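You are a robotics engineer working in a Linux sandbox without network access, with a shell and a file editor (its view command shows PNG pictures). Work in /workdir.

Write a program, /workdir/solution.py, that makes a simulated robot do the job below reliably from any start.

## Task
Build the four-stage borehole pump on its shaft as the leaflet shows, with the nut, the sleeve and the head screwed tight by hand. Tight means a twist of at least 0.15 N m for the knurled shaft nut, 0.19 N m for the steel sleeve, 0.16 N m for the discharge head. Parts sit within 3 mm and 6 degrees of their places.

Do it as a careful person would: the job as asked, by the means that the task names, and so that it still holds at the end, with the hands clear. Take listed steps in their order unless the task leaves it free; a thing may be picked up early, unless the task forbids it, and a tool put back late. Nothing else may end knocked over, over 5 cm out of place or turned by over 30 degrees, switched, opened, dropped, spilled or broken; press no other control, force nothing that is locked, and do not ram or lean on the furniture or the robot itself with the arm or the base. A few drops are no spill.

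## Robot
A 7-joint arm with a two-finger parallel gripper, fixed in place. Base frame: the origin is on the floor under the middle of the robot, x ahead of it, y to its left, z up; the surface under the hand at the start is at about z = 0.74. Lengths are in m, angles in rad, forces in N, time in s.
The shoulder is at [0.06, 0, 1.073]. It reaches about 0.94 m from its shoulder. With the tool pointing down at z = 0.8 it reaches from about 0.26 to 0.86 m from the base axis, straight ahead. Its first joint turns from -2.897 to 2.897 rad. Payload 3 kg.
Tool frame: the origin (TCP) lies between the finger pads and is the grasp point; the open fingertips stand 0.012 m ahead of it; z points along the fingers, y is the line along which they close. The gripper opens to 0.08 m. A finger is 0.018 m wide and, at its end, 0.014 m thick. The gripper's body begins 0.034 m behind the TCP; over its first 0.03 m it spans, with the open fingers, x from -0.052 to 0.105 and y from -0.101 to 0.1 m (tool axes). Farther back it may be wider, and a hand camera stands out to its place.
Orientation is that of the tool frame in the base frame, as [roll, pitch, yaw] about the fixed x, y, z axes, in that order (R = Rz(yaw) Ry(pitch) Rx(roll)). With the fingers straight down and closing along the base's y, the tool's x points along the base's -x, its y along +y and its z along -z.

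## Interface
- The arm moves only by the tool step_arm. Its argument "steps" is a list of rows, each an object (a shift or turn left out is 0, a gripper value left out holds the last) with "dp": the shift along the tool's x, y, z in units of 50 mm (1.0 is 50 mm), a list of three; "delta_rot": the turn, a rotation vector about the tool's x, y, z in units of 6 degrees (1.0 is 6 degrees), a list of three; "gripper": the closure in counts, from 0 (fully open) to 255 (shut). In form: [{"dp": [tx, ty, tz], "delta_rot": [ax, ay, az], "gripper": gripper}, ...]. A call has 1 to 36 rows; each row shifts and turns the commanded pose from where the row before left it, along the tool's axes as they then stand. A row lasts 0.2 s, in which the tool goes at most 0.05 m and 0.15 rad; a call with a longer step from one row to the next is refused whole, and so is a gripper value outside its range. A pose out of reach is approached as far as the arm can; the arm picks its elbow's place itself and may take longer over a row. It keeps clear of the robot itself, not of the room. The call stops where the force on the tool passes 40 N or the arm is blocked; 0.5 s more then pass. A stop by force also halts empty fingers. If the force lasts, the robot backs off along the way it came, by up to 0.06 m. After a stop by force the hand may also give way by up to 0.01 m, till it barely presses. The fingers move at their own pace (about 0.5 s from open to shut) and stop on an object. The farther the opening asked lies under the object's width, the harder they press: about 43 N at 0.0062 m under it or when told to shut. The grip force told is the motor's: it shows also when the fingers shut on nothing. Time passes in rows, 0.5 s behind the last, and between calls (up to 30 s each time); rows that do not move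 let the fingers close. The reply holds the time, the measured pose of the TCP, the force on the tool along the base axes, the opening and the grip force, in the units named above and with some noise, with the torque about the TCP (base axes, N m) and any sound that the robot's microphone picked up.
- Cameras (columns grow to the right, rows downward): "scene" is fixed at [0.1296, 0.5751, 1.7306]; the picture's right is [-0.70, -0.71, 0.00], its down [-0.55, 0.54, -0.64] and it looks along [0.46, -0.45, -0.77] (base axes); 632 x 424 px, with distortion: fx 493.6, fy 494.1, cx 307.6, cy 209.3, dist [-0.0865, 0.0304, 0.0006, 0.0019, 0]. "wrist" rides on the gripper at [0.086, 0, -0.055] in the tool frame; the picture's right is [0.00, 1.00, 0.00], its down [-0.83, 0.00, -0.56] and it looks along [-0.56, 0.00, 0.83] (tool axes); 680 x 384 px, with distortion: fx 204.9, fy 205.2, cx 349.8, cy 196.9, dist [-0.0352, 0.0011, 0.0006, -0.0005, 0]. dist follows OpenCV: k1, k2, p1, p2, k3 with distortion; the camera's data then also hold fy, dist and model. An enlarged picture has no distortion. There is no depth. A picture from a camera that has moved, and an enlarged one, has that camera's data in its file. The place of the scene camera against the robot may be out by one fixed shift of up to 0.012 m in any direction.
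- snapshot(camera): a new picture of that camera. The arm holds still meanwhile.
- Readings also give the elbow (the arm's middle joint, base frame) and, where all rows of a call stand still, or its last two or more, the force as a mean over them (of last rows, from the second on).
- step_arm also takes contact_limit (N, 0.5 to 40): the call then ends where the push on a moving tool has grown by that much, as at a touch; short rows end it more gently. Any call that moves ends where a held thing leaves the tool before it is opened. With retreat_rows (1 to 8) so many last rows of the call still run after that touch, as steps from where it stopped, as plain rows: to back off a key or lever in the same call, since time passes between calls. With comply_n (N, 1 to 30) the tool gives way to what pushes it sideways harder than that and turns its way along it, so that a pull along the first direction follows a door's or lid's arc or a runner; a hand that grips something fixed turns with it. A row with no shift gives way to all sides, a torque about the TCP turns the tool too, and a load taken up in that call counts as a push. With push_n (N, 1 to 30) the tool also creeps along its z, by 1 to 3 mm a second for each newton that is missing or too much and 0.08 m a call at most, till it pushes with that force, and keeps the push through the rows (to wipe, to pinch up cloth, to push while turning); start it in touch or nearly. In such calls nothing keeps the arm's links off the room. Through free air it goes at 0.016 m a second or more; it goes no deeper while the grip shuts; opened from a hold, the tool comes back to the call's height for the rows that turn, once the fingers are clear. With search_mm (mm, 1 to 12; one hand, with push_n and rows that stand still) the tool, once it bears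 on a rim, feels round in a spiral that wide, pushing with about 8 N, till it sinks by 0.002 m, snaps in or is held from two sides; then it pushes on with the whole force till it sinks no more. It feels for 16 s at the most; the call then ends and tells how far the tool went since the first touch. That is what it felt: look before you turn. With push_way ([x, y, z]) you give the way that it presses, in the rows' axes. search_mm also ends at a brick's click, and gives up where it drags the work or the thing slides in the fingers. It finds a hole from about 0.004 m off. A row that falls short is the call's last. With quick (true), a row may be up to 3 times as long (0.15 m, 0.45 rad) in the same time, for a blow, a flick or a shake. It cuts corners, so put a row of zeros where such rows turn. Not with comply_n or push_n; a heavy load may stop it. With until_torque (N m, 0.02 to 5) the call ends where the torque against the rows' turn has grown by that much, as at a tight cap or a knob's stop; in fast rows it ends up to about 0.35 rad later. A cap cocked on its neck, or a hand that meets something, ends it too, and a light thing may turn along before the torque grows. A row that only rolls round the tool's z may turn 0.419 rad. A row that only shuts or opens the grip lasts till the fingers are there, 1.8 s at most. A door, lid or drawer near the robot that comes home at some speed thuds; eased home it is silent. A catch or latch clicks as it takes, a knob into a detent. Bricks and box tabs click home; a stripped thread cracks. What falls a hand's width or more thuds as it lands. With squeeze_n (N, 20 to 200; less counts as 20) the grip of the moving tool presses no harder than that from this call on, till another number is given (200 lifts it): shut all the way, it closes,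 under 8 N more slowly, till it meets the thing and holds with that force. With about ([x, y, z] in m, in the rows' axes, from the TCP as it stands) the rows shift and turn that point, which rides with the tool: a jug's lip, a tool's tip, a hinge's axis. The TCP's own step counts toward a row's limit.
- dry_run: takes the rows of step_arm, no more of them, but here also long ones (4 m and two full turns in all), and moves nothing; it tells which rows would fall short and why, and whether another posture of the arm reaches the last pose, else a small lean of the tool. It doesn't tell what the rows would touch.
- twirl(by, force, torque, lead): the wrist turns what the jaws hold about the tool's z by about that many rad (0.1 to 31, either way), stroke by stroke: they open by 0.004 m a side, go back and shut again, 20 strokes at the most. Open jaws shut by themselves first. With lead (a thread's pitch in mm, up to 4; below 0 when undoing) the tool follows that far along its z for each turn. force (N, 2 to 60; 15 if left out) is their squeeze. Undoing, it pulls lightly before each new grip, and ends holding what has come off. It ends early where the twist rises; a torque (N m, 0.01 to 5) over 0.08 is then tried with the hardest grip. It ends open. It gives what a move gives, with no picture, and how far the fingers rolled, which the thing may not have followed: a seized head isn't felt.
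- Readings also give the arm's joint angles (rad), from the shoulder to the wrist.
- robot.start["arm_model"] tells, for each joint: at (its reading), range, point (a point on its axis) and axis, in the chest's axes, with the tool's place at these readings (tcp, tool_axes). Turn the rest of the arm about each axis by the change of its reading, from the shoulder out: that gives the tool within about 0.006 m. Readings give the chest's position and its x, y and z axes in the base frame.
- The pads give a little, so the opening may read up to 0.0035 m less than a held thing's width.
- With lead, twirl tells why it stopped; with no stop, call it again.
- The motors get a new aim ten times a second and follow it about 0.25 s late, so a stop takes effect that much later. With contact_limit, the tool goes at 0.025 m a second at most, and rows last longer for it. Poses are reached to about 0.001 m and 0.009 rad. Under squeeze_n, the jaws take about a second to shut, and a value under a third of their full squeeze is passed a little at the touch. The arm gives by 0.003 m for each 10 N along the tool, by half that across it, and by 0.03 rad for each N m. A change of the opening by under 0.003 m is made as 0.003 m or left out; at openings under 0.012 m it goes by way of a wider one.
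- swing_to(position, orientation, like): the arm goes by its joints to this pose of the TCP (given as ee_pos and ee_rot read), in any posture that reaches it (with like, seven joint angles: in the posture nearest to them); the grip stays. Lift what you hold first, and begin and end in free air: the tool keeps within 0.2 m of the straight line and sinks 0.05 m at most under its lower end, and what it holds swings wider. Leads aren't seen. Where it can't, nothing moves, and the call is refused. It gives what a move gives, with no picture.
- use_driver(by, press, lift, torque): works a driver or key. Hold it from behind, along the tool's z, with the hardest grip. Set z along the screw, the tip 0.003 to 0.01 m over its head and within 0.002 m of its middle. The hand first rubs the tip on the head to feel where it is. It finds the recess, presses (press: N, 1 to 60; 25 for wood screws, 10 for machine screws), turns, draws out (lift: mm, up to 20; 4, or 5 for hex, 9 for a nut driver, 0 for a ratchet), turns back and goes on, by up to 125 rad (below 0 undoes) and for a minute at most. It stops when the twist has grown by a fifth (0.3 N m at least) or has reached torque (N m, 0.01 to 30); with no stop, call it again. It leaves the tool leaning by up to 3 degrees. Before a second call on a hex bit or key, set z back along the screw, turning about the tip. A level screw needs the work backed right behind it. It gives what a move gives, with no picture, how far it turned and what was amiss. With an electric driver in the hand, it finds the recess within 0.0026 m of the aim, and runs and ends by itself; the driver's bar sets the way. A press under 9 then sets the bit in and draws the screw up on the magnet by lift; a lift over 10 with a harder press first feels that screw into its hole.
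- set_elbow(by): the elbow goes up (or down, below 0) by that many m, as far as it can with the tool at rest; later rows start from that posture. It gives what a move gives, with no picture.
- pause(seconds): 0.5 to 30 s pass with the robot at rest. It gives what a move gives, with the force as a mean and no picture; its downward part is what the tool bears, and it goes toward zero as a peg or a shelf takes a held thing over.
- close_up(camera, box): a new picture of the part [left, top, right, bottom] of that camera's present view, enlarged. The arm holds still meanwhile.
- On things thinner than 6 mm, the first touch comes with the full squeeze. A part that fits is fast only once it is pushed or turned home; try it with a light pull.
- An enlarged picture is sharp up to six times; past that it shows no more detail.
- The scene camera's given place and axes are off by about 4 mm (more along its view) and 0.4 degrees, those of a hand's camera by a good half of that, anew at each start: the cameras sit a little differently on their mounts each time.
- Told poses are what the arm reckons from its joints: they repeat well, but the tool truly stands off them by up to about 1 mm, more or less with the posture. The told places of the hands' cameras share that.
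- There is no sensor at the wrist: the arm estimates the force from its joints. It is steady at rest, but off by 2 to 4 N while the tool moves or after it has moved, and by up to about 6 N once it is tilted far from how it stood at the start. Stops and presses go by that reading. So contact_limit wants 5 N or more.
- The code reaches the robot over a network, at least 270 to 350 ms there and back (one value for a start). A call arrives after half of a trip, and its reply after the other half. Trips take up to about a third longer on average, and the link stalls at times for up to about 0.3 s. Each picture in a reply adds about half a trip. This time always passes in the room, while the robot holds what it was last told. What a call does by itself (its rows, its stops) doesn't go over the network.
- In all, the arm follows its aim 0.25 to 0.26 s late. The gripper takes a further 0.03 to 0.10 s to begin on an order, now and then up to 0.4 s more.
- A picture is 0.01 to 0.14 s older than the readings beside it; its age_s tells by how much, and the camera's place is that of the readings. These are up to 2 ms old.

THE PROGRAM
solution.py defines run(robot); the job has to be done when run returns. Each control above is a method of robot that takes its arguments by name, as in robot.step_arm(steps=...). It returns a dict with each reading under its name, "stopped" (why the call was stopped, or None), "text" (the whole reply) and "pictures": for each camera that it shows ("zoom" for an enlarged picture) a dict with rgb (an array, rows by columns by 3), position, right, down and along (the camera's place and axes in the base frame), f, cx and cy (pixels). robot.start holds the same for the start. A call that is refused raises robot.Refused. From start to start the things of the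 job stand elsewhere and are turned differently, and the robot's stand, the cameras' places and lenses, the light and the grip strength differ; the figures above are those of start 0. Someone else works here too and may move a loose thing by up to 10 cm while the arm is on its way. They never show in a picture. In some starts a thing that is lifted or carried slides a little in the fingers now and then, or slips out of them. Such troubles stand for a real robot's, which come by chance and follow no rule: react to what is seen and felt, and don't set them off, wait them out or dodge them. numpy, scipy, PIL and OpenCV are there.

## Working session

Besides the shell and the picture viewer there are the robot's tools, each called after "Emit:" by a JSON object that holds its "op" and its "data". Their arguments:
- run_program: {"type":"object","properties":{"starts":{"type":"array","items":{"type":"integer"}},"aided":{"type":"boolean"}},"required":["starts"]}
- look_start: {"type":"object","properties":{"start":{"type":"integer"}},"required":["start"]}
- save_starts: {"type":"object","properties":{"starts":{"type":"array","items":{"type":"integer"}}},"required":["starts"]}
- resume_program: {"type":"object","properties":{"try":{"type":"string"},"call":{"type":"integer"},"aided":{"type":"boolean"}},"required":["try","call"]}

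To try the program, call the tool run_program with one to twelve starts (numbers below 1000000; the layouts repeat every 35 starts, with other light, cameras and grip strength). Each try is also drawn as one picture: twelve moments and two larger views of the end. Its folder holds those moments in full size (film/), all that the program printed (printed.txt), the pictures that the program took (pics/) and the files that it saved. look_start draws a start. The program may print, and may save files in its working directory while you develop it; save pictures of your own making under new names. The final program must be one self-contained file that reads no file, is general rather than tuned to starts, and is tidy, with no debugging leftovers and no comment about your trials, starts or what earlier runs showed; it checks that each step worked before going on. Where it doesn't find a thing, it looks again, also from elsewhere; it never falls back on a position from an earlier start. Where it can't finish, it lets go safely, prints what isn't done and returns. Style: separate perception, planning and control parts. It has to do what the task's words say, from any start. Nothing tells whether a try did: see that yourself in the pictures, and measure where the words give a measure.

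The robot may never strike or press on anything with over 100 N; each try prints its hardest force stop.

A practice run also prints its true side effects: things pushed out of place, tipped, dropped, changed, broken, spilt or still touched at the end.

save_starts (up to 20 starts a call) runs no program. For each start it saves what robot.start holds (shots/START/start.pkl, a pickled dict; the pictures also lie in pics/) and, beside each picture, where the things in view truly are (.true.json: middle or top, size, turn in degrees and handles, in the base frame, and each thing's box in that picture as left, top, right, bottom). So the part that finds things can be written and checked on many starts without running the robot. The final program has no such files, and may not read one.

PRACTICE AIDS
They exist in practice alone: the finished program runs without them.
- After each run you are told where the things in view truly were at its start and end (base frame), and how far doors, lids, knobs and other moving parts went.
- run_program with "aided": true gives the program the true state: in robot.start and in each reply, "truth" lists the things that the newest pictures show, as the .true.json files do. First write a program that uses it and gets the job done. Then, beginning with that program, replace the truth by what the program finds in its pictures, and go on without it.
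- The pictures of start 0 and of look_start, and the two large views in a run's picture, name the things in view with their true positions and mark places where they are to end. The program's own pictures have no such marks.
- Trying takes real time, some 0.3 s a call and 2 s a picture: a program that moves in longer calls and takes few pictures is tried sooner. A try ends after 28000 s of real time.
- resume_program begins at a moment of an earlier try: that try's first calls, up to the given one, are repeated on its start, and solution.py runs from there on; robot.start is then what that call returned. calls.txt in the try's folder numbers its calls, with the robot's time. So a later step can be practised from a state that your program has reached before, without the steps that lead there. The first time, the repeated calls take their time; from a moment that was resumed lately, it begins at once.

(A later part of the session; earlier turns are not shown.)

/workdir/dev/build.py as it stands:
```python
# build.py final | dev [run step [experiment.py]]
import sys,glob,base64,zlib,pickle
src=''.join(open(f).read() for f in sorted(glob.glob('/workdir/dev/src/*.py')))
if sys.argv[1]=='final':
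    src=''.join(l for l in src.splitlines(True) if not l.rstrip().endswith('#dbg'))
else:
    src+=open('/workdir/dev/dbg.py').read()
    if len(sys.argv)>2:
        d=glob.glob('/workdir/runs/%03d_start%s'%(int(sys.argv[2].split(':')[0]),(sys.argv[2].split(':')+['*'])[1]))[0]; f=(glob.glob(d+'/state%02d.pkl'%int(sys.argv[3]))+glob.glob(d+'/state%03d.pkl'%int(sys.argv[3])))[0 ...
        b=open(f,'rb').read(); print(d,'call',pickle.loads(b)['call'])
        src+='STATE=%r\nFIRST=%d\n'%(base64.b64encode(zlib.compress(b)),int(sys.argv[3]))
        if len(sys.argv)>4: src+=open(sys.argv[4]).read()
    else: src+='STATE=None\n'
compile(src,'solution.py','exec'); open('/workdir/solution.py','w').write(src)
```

View /tmp/a.png

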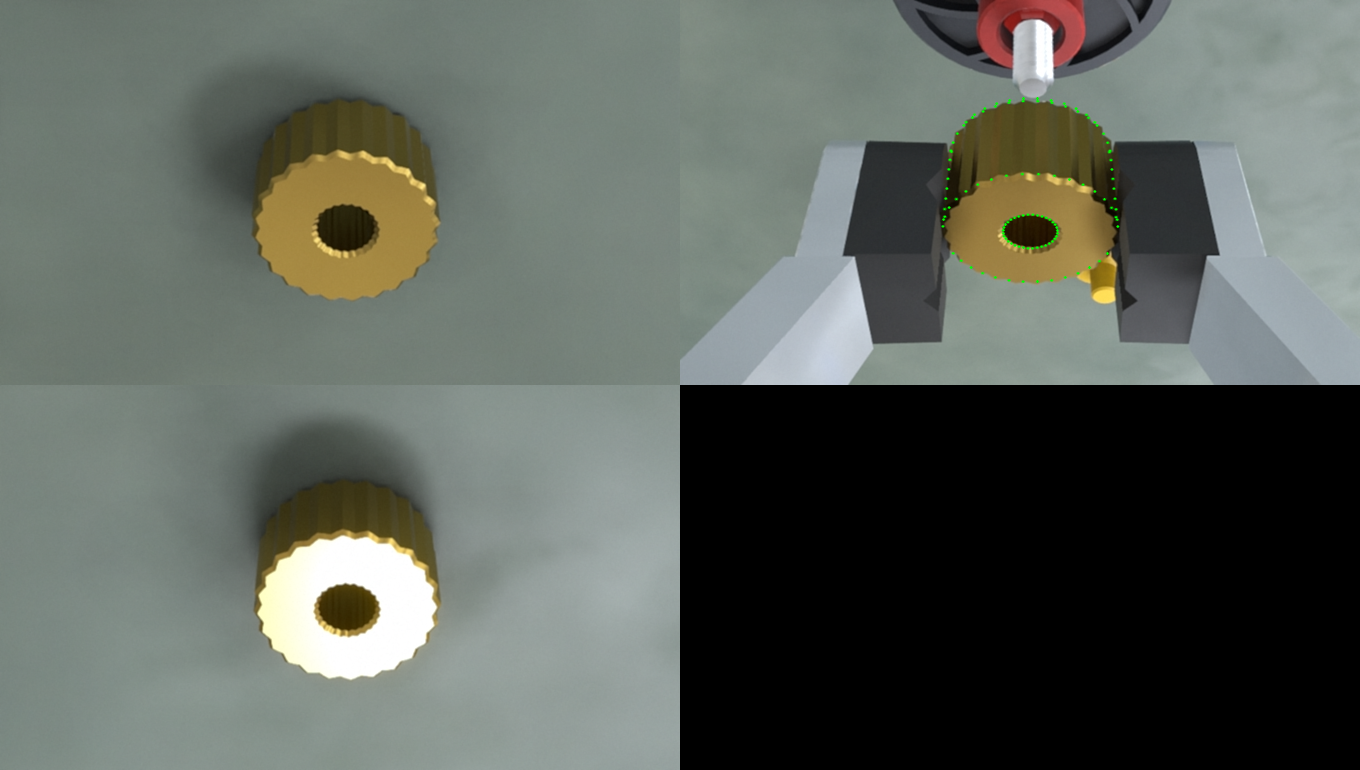

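```bash
cd /workdir && python3 dev/build.py dev && wc -l solution.py dev/src/*.py && cat dev/brief.sh && ls runs | tail -5
```

```text
  2059 solution.py
    89 dev/src/10_head.py
   218 dev/src/20_shapes.py
   141 dev/src/30_fit.py
    18 dev/src/35_hand.py
   294 dev/src/40_survey.py
   174 dev/src/50_measure.py
   353 dev/src/60_plan.py
   167 dev/src/70_arm.py
   557 dev/src/80_job.py
  4070 total
#!/bin/bash
# brief.sh RUN : only the notable lines
for d in $(ls -d /workdir/runs/$(printf %03d $1)_start${2:-*}); do echo "== $d"
python3 - $d/printed.txt <<'P'
import sys,re
L=open(sys.argv[1]).read().splitlines()
q={}
for l in L:
    m=re.search(r'(hover|in hand|on pump).* ([\d.]+)$',l)
    if m: q.setdefault(m[1],[]).append(float(m[2]))
    if re.search(r'settle|   feel|grip |foot at|twirl|STEP|changed by as much|rose to the torque|calib|hex|stand \[|leaflet \[|grasp .* True',l): continue
    if m and float(m[2])>.72: continue
    k=re.search(r'  look .*\] 0 \[([\d.]+)',l)
    if k and float(k[1])>.8: continue
    print(l.strip()[:(150 if 'survey' not in l else 330)])
P
done
040_start50
041_start50
042_start54
043_start54
044_start54
```

```bash
cd /workdir && cat dev/src/80_job.py
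```

```text
# ======================================================================================
# The job
# ======================================================================================

@dataclass(frozen=True)
class Step:
    """One step of the leaflet. Heights are those of the part's foot over the bench, in mm:
    where it belongs, where it meets what guides it, and from where on it may be let go.
    A screwed part has a `thread` of that length and counts as tight from `twist` N m on.
    A `loose` part only stands on the one below, and can be pushed aside or off. `play` is how
    far a part may sit off the pump's axis."""
    kind: Kind
    home: float
    gate: float
    caught: float
    thread: float = 0.0
    pitch: float = 0.0
    twist: float = 0.0
    loose: bool = False
    play: float = 1.6

    @property
    def top(self):
        return over_bench(self.home) + self.kind.shape.height

    def over_home(self, pose):
        return (pose.p[2] - over_bench(self.home)) / MM

    def is_placed(self, pose, axis):
        """Whether the part is home, or on its thread."""
        return (self.over_home(pose) < self.thread + 2.2 and lean_of(pose.R) < 4 * DEG
                and gap(pose.p, axis.p) < self.play * MM)


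STAGES = [step for foot in (53, 75, 97, 119)
          for step in (Step(IMPELLER, foot + 1, 154, 147), Step(BOWL, foot, max(foot + 24, 120), foot + 100))]
BUSH_STEP = Step(BUSH, 142, 154, 148)
NUT_STEP = Step(NUT, 153.3, 166, 161.5, thread=5.7, pitch=1.0, twist=0.15)
SEAT_STEP = Step(SEAT, 140.7, 146, 144, loose=True)
VALVE_STEP = Step(VALVE, 173, 180, 176, loose=True, play=2.2)
SLEEVE_STEP = Step(SLEEVE, 45, 180, 53, thread=4.5, pitch=1.5, twist=0.19)
HEAD_STEP = Step(HEAD, 178.8, 188, 185.5, thread=4.5, pitch=1.5, twist=0.16)
STEPS = STAGES + [BUSH_STEP, NUT_STEP, SEAT_STEP, VALVE_STEP, SLEEVE_STEP, HEAD_STEP]

PALM_CLEAR_Z = SHAFT_TOP - 0.029
LOOK_ALIKES = (HEAD, VALVE, NUT)
CARRYING_PACE = 0.7
TRIES_PER_STEP = 12


def over_bench(millimetres):
    return TABLE_Z + millimetres * MM


class Builder:
    def __init__(self, robot):
        self.arm = Arm(robot)
        self.bench = None
        self.axis = None
        self.surveys = 0
        self.tops = {}
        self.done = 0
        self.to_undo = []
        self.unchecked = False

    # ---- getting about ----

    def crossing(self, goal, height=None):
        """The way across the bench to over a goal; none is needed for a goal straight above or below."""
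        arm, terms = self.arm, arm_terms(goal)
        if gap(goal.p, arm.pose.p) < 0.015 and np.abs(terms - arm.terms)[3:].max() < 0.2:
            return []
        return plan_crossing(self.bench, arm.terms, terms, arm.load, height)

    def go(self, goal, height=None, opening=None, elbow_up=False):
        """Goes up, across and down to a pose."""
        arm, way = self.arm, self.crossing(goal, height)
        pace = CARRYING_PACE if arm.load else 1.0
        if way:
            if not arm.is_at(way[0]):
                arm.move(way[0], pace)
            arm.move(way[-1], pace, opening, via=way[1:-1])
        if elbow_up:
            arm.raise_elbow()
        if not way or not arm.is_at(goal, 0.004):
            arm.move(goal, pace, opening)

    def look_from(self, viewpoint):
        """Takes the empty, open hand to a pose high over the bench."""
        self.go(viewpoint, opening=0.08)
        if self.arm.straighten():
            self.go(viewpoint)

    def first_in_reach(self, tools):
        """The index of the first of these poses that the arm can be brought to; None if none."""
        for index, tool in enumerate(itertools.islice(tools, 30)):
            if self.arm.reaches(self.crossing(backed_off(tool)) + [backed_off(tool), tool]):
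                return index
        return None

    # ---- getting to know the bench ----

    def find_pump(self):
        """Finds the stand, measures its shaft and calibrates the wrist camera on it."""
        scene = self.arm.scene()
        for rough in self.stand_guesses(scene):
            self.go(tool_over(rough - 0.06 * unit(rough - SHOULDER), 1.08), 1.08, opening=0.08)
            wide = self.arm.snapshot()
            rough = find_stand(Patch(wide, rough, 0.3))
            if rough is None:
                continue
            stand, quality = locate_stand(self.arm.close_up(rough + 0.03 * UP, 0.1), rough)
            log("stand", stand.p, heading(stand.R[:, 0]), quality)  #dbg
            if quality > 0.5 and self.measure_shaft(stand):
                self.bench.leaflet = find_leaflet([scene, wide], self.bench.stand)
                log("leaflet", self.bench.leaflet and self.bench.leaflet.p)  #dbg
                return
        raise Trouble("the pump stand was not found")

    def stand_guesses(self, scene):
        """Where to look for the stand: where the scene camera sees it, then all along the bench."""
        sight = scene.pose.R[:, 2]
        middle = scene.pose.p + sight * (TABLE_Z - scene.pose.p[2]) / sight[2]
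        seen = find_stand(Patch(scene, middle, 0.45))
        if seen is not None:
            yield seen
        for turn in (0, 0.4, -0.4, 0.8, -0.8):
            yield tool_pose(heading(middle - SHOULDER) + turn, 0.58, TABLE_Z).p

    def measure_shaft(self, stand):
        overviews, tip_views = [], []
        for roll in np.array([-90, 0, 90, 180]) * DEG:
            self.go(tool_over(stand.p, SHAFT_TOP + 0.045, roll), SHAFT_TOP + 0.045)
            overviews.append(self.arm.close_up(stand.p + 0.03 * UP, 0.075))
            tip_views.append(self.arm.close_up(stand.at_height(SHAFT_TOP - 0.012).p, 0.018))
        stand, mount, quality = calibrate(overviews, tip_views, stand)
        axis, tip_quality = locate_shaft(tip_views, stand)
        log("calib", stand.p, heading(stand.R[:, 0]), mount, quality)  #dbg
        log("hex", (axis.p - stand.p) / MM, tip_quality, heading(axis.R[:, 0]) / DEG)  #dbg
        if quality < SURE_FIT or tip_quality < 0.45:
            return False
        self.arm.mount, self.axis, self.bench = mount, axis, Bench(stand, None)
        return True

    def survey(self, enough=lambda: False):
        """Looks over the bench from several places, other ones each time."""
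        away = heading(self.bench.stand.p - SHOULDER)
        shift = (0, 0.17, -0.17, 0.55, -0.4)[self.surveys % 5]
        self.surveys += 1
        for turn, radius in ((0, 0.68), (0.42, 0.68), (0.5, 0.42), (0, 0.38), (-0.5, 0.42), (-0.42, 0.68)):
            self.look_from(tool_pose(away + turn + shift, radius, 1.06))
            self.bench.update(self.arm.snapshot())
            if enough():
                break
        log("survey", [(t.kind.name.split()[-1], *t.centre[:2].round(3).tolist()) for t in self.bench.things])  #dbg

    # ---- finding a part ----

    def candidates(self, kind):
        things = [t for t in self.bench.things if t.kind is kind and gap(t.centre, SHOULDER) < 0.95]
        return sorted(things, key=lambda t: gap(t.centre, self.bench.stand.p))

    def sight(self, kind, first=None):
        """Finds a part of this kind and measures its pose from above."""
        for _ in range(5):
            if not self.candidates(kind):
                self.survey(enough=lambda: self.candidates(kind))
            things = self.candidates(kind)
            if not things and kind in LOOK_ALIKES:
                things = [t for other in LOOK_ALIKES for t in self.candidates(other)]
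            if not things:
                continue
            thing = first if first in things else next((t for t in things if can_grasp(self.bench, t)), things[0])
            thing = self.examine(thing)
            if thing and thing.kind is kind:
                return thing
        raise Trouble(f"no {kind.name} was found")

    def examine(self, thing):
        """Looks closely at a thing and records what is really there."""
        far = gap(thing.centre, SHOULDER) > 0.74
        roll = np.clip(self.arm.roll, -0.6, 0.6) if far else np.clip(self.arm.roll, -1.2, 2.4)
        self.look_from(tool_over(thing.centre, TRAVEL_Z, roll))
        found = self.identify(thing)
        if found is None:
            self.bench.forget(thing)
            self.bench.update(self.arm.snapshot())
            nearby = [t for t in self.candidates(thing.kind) if gap(t.centre, thing.centre) < 0.015]
            found = self.identify(nearby[0]) if nearby else None
            for unconfirmed in nearby:
                self.bench.forget(unconfirmed)
        if found:
            found = self.right_way_round(found)
            self.bench.forget(thing)
            self.bench.note(found)
        return found

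    def identify(self, thing):
        shape = thing.kind.shape
        view = self.arm.close_up(thing.centre, max(shape.radius, shape.height / 2) + 0.022)
        others = [k for k in LOOK_ALIKES if k is not thing.kind] if thing.kind in LOOK_ALIKES else []
        return recognise(view, thing, [thing.kind] + others, 0.022)

    def either_end(self, kind):
        return kind.even and kind not in self.tops

    def right_way_round(self, thing):
        """Gives a part whose ends look alike the ends that it is known to have, else the handy ones."""
        kind, axis = thing.kind, thing.pose.R[:, 2]
        if kind in self.tops and abs(axis @ self.tops[kind]) < 0.5:
            del self.tops[kind]
        return thing.turned_over() if kind.even and axis @ self.tops.get(kind, UP) < 0 else thing

    def note_top(self, load):
        """Remembers where a part's top end, if it is known, points as it leaves the fingers."""
        if load.kind in self.tops:
            self.tops[load.kind] = (self.arm.pose @ load.pose).R[:, 2]

    # ---- handling a part ----

    def pick(self, thing):
        """Takes a thing from the bench; tells whether it is held upright and straight."""
        kind, shape = thing.kind, thing.kind.shape
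        grasps, trial = itertools.tee(plan_grasps(self.bench, thing, self.arm.roll, self.either_end(kind)))
        index = self.first_in_reach(grasp.tool for grasp in trial)
        if index is None:
            raise Trouble(f"there is no way to grasp the {kind.name}")
        grasp = next(itertools.islice(grasps, index, None))
        log("  grasp", arm_terms(grasp.tool), grasp.straight, round(grasp.opening, 3), round(grasp.cost, 1))  #dbg
        self.go(backed_off(grasp.tool), opening=grasp.opening, elbow_up=arm_room(self.bench, grasp.tool) < 0.04)
        view = self.arm.close_up(thing.centre, max(shape.radius, shape.height / 2) + 0.012)
        pose, quality = locate_near(view, thing, 0.006)
        log("  hover", (pose.p - thing.pose.p)[:2] / MM, round(quality, 2))  #dbg
        if quality < GOOD_FIT:
            raise Trouble(f"the {kind.name} is no longer where it was")
        tool = pose @ thing.pose.inverse() @ grasp.tool
        thing.pose = pose
        if not self.arm.feel(tool, limit=8):
            raise Trouble(f"the hand touched something on its way to the {kind.name}")
        if not self.arm.grip(thing, grasp.width):
            self.arm.release()
            raise Trouble(f"the fingers missed the {kind.name}")
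        self.bench.forget(thing)
        return grasp.straight

    def measure_load(self):
        """Measures how the held part really sits between the fingers; tells whether that worked."""
        arm, shape = self.arm, self.arm.load.kind.shape
        thing = arm.load.moved(arm.pose)
        view = arm.close_up(thing.centre, max(shape.radius, shape.height / 2) + 0.016)
        pose, quality = locate_in_hand(view, arm.pose, thing)
        found = arm.pose.inverse() @ pose
        log("  in hand", (found.p - arm.load.pose.p) / MM, rotvec(found.R @ arm.load.pose.R.T) / DEG, round(quality, 2))  #dbg
        if quality > 0.45:
            arm.load = Thing(thing.kind, found)
        return quality > 0.45

    def set_down(self):
        """Puts the held part on a free place, as nearly upright as it can, and lets go of it."""
        arm, kind = self.arm, self.arm.load.kind
        for _ in range(2):
            tools, trial = itertools.tee(
                plan_set_down(self.bench, arm.load, self.either_end(kind), arm.load.moved(arm.pose).centre, arm.roll))
            index = self.first_in_reach(trial)
            if index is None:
                raise Trouble(f"there is no place to put the {kind.name} down")
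            tool = next(itertools.islice(tools, index, None))
            log("  set down", arm_terms(tool), round(lean_of((tool @ arm.load.pose).R) / DEG))  #dbg
            self.go(tool.shifted(0.025 * UP))
            before = arm.load
            self.measure_load()
            if np.abs(arm.load.outline() - before.outline()).max() < 0.003:
                break
        arm.feel(tool.shifted(-0.001 * UP), limit=8)
        thing = arm.load.moved(arm.pose)
        self.note_top(arm.load)
        arm.release()
        arm.move(backed_off(arm.pose), pace=0.4)
        lean = kind.comes_to_rest(lean_of(thing.pose.R))
        thing.pose = resting_at(kind.shape, thing.centre, heading(thing.pose.R[:, 2]), lean)
        self.bench.note(thing)
        return thing

    def move_aside(self, thing):
        """Takes a thing to a free place, if it is still there."""
        thing = self.examine(thing)
        if thing:
            self.pick(thing)
            self.set_down()

    def fetch(self, kind):
        """Gets a part of this kind into the hand, upright and straight."""
        thing = None
        for _ in range(8):
            thing = self.sight(kind, first=thing)
            neighbours = [] if can_grasp(self.bench, thing) else things_in_the_way(self.bench, thing)
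            movable = next((t for t in neighbours if can_grasp(self.bench, t)), None)
            if movable:
                self.move_aside(movable)
            elif self.pick(thing):
                return
            else:
                thing = self.set_down()
        raise Trouble(f"the {kind.name} could not be stood upright")

    def bring_in(self):
        """Moves the parts that the pump will hide by their turn, while they can still be reached."""
        for thing in list(self.bench.things):
            later = [index for index, step in enumerate(STEPS) if step.kind is thing.kind and index > self.done]
            if later:
                grown_up = self.bench.with_only([thing], max(step.top for step in STEPS[:later[-1]]))
                if not can_grasp(grown_up, thing, tight_ones=False) and can_grasp(self.bench, thing):
                    log("  bring in", thing.kind.name, thing.centre)  #dbg
                    self.move_aside(thing)

    # ---- working on the pump ----

    def mount(self, step):
        """Guides the held part onto the pump and lets go of it."""
        arm, kind = self.arm, step.kind
        above = max(self.bench.stack_top, SHAFT_TOP) + 0.012
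        axis = plan_mounting(self.axis.at_height(above), arm.load, arm.roll)
        self.unchecked = True
        for _ in range(4):
            self.go(axis @ arm.load.pose.inverse())
            if not self.measure_load() or lean_of(DOWN @ arm.load.pose.R) > 8 * DEG:
                raise Trouble(f"the {kind.name} sits askew in the fingers")
            tool = axis @ arm.load.pose.inverse()
            drop = tool.p[2] - above
            arm.settle(tool.shifted(-0.008 * UP))
            gate = tool.at_height(over_bench(step.gate + 1.5) + drop)
            if arm.feel(gate):
                arm.settle(gate)
                arm.feel(tool.at_height(max(over_bench(step.home - 0.5) + drop, PALM_CLEAR_Z)), limit=12)
            log("  foot at", (arm.pose.p[2] - drop - TABLE_Z) / MM)  #dbg
            if arm.pose.p[2] - drop < over_bench(step.caught):
                return arm.release()
            arm.feel(tool, limit=15)
        raise Trouble(f"the {kind.name} does not go onto the pump")

    def look_on_pump(self, step, highest):
        """The pose of the step's part on the pump, its foot at most so high; None if not there."""
        shape, home, highest = step.kind.shape, over_bench(step.home), over_bench(highest)
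        height = max(highest + shape.height, SHAFT_TOP, self.bench.stack_top) + 0.04
        near = gap(self.arm.pose.p, self.axis.p) < 0.02
        self.go(tool_over(self.axis.p, height, self.arm.roll), height if near else max(height, TRAVEL_Z))
        view = self.arm.close_up(self.axis.at_height((home + highest) / 2 + 0.7 * shape.height).p,
                                 shape.radius + 0.02 + 0.3 * (highest - home))
        pose, quality = locate_on_pump(view, step.kind, self.axis, 0.005 * step.loose, home - 0.003, highest)
        log("  on pump", (pose.p - self.axis.at_height(home).p) / MM, lean_of(pose.R) / DEG, round(quality, 2))  #dbg
        if step.kind is BOWL and step.over_home(pose) < 10:
            _, uncovered = locate_on_pump(view, IMPELLER, self.axis, 0, home - 0.002, home + 0.004)
            quality *= quality > uncovered
        return pose if quality > GOOD_FIT else None

    def inspect(self, step, anywhere=False):
        """Looks for the step's part about its place, and higher up where it may have stuck."""
        heights = [step.home + step.thread + 6, max(step.gate, 166) + 2]
        for highest in heights[::-1] if anywhere else heights:
            pose = self.look_on_pump(step, highest)
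            if pose is not None:
                return pose
        return None

    def take_position(self, kind, pose):
        """Brings the open fingers round a part on the pump, in line with the shaft."""
        tool = tool_over(self.axis.p, pose.p[2] + kind.grip_height, np.clip(self.arm.roll, -1.2, 2.4))
        if tool.p[2] < PALM_CLEAR_Z:
            raise Trouble(f"the {kind.name} is stuck where the fingers cannot reach it")
        self.go(tool.shifted(0.025 * UP), tool.p[2] + 0.025, opening=kind.width + 0.016)
        self.arm.feel(tool, limit=8)
        self.arm.settle(tool, tolerance=0.0006)

    def screw_tight(self, step, pose):
        """Turns a part till it is seen to be home and felt to be tight. Tells whether it came
        tight, or only spins in its place. Twice the twist that counts as tight is asked for
        at first, and less where the fingers slip before they get there."""
        margins, stalled = [2.0, 1.25, 1.05], False
        for _ in range(9):
            self.take_position(step.kind, pose)
            left = max(step.over_home(pose), 0)
            is_down = left < 1.5 or stalled
            tight = self.arm.twirl(by=min(5 + 10 * left / step.pitch, 31), force=40 if is_down else 15,
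                                   torque=margins[0] * step.twist, lead=step.pitch)
            pose = self.inspect(step)
            if pose is None:
                raise Trouble(f"the {step.kind.name} is no longer on the pump")
            if tight and step.over_home(pose) < 1.8:
                return True
            stalled = step.over_home(pose) > left - 0.7
            if is_down and stalled:
                del margins[0]
            if not margins:
                break
        if step.over_home(pose) > 1.8:
            self.to_undo = [step]
            raise Trouble(f"the {step.kind.name} does not go down its thread")
        return False

    def lift_off(self, kind, pose, width):
        """Shuts the fingers on a part on the pump and draws it up; tells whether it came."""
        arm = self.arm
        if not arm.grip(Thing(kind, pose), width):
            raise Trouble(f"the fingers missed the {kind.name} on the pump")
        rise = max(self.bench.stack_top, SHAFT_TOP) + 0.012 - pose.p[2]
        if arm.feel(arm.pose.shifted(rise * UP), limit=15):
            return True
        arm.release()
        return False

    def take_off(self, step, pose):
        """Gets a part off the pump into the hand, unscrewing it where that is needed."""
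        kind, arm = step.kind, self.arm
        for attempt in range(6):
            self.take_position(kind, pose)
            is_free = step is not SLEEVE_STEP and attempt == 0 or step.over_home(pose) > step.thread - 0.8
            if step.thread and (not is_free or attempt % 2):
                arm.twirl(by=-12, force=25, torque=6 * step.twist, lead=-step.pitch)
                is_free = arm.opening < kind.width + 0.002
                pose = pose.at_height(arm.pose.p[2] - kind.grip_height)
            if (is_free or not step.thread) and self.lift_off(kind, pose, kind.width):
                return
            pose = self.inspect(step)
            if pose is None:
                break
        raise Trouble(f"the {kind.name} does not come off the pump")

    def clear_top(self, step):
        """Feels for a part that has lodged on the pump too much askew to be recognised, and
        takes it to the bench."""
        arm, kind = self.arm, step.kind
        tool = tool_over(self.axis.p, over_bench(step.gate - 3) + kind.grip_height, np.clip(arm.roll, -1.2, 2.4))
        self.go(tool.shifted(0.035 * UP), tool.p[2] + 0.035, opening=min(kind.width + 0.03, 0.08))
        arm.feel(tool, limit=8)
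        if not arm.meets_something(0.6 * kind.width):
            arm.release()
        elif self.lift_off(kind, self.axis.at_height(arm.pose.p[2] - kind.grip_height), arm.opening):
            self.set_down()

    def undo(self, step):
        """Takes the step's part off the pump again and puts it on the bench."""
        pose = self.inspect(step, anywhere=True)
        if pose is not None:
            self.take_off(step, pose)
            self.arm.load = self.right_way_round(self.arm.load.moved(self.arm.pose)).moved(self.arm.pose.inverse())
            self.set_down()

    def turn_over(self, step):
        """The step's part finds no thread: the part whose ends look alike is upside down. It has
        to come off again, with what is on it."""
        culprit = SLEEVE_STEP if step is HEAD_STEP else step
        self.tops[culprit.kind] = -UP
        self.to_undo = STEPS[STEPS.index(culprit):self.done + 1][::-1]
        self.done = STEPS.index(culprit)
        raise Trouble(f"no thread is found; the {culprit.kind.name} has to be turned over")

    def is_in_place(self, step):
        pose = self.inspect(step)
        return pose is not None and step.is_placed(pose, self.axis)

    def loose_parts_stand(self):
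        """Checks the loose parts that are on the pump by now, and goes back to one that is not."""
        for index, step in enumerate(STEPS[:self.done]):
            if step.loose and not self.is_in_place(step):
                self.done = index
                return False
        return True

    def complete(self, step):
        """Does one step of the leaflet, or what is left of it, and checks it."""
        pose = self.inspect(step, anywhere=True) if self.unchecked else None
        if self.unchecked and pose is None:
            self.clear_top(step)
            if step in (VALVE_STEP, SLEEVE_STEP) and not self.loose_parts_stand():
                return
        self.unchecked = pose is not None
        if pose is None or not step.is_placed(pose, self.axis):
            if pose is None:
                self.fetch(step.kind)
            else:
                self.take_off(step, pose)
            self.mount(step)
            pose = self.inspect(step)
            if pose is None or not step.is_placed(pose, self.axis):
                raise Trouble(f"the {step.kind.name} is not in its place")
            if step in (NUT_STEP, HEAD_STEP) and step.over_home(pose) < step.thread / 2:
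                self.turn_over(step)
        if step is SLEEVE_STEP and not self.is_in_place(VALVE_STEP):
            self.to_undo, self.done = [SLEEVE_STEP], STEPS.index(SEAT_STEP)
            raise Trouble("the check valve has left its seat")
        if step.thread and not self.screw_tight(step, pose):
            if step in (NUT_STEP, HEAD_STEP):
                self.turn_over(step)
            raise Trouble(f"the {step.kind.name} does not come tight")
        self.bench.stack_top = max(self.bench.stack_top, step.top)
        self.done += 1

    def empty_hand(self):
        """After a trouble: puts down what the fingers still hold, or looks where it has fallen."""
        load = self.arm.load
        if self.arm.still_holds():
            self.set_down()
        elif load:
            self.note_top(load)
            self.survey()

    def assemble(self):
        """Works through the steps. After a trouble, the step is taken up again from what is seen."""
        troubles, reached = 0, self.done
        while self.done < len(STEPS):
            checkpoint(self, self.done)  #dbg
            try:
                self.empty_hand()
                if self.to_undo:
                    self.undo(self.to_undo[0])
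                    del self.to_undo[0]
                else:
                    if troubles == 0:
                        self.bring_in()
                    self.complete(STEPS[self.done])
                self.unchecked = self.done < reached
            except Trouble as trouble:
                print(f"Step {self.done + 1}: {trouble}.")
                troubles += 1
                if troubles == TRIES_PER_STEP:
                    raise
            if self.done > reached:
                troubles, reached = 0, self.done

    def withdraw(self):
        """Lets go of anything that is still held, on the bench, and lifts the hand clear."""
        arm = self.arm
        if arm.still_holds():
            try:
                self.set_down()
            except Trouble:
                arm.feel(arm.pose.at_height(TABLE_Z), limit=8)
                arm.release()
        self.go(arm.pose.at_height(max(arm.pose.p[2], 1.08)))


def run(robot):
    builder = Builder(robot)
    try:
        builder.find_pump()
        builder.survey()
        builder.assemble()
        print("The pump is built.")
    except Trouble as trouble:
        left = ", ".join(step.kind.name for step in STEPS[builder.done:])
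        print(f"Stopped because {trouble}. Not done: {left}.")
    try:
        builder.withdraw()
    except Trouble as trouble:
        print(f"The hand could not be withdrawn: {trouble}.")
```

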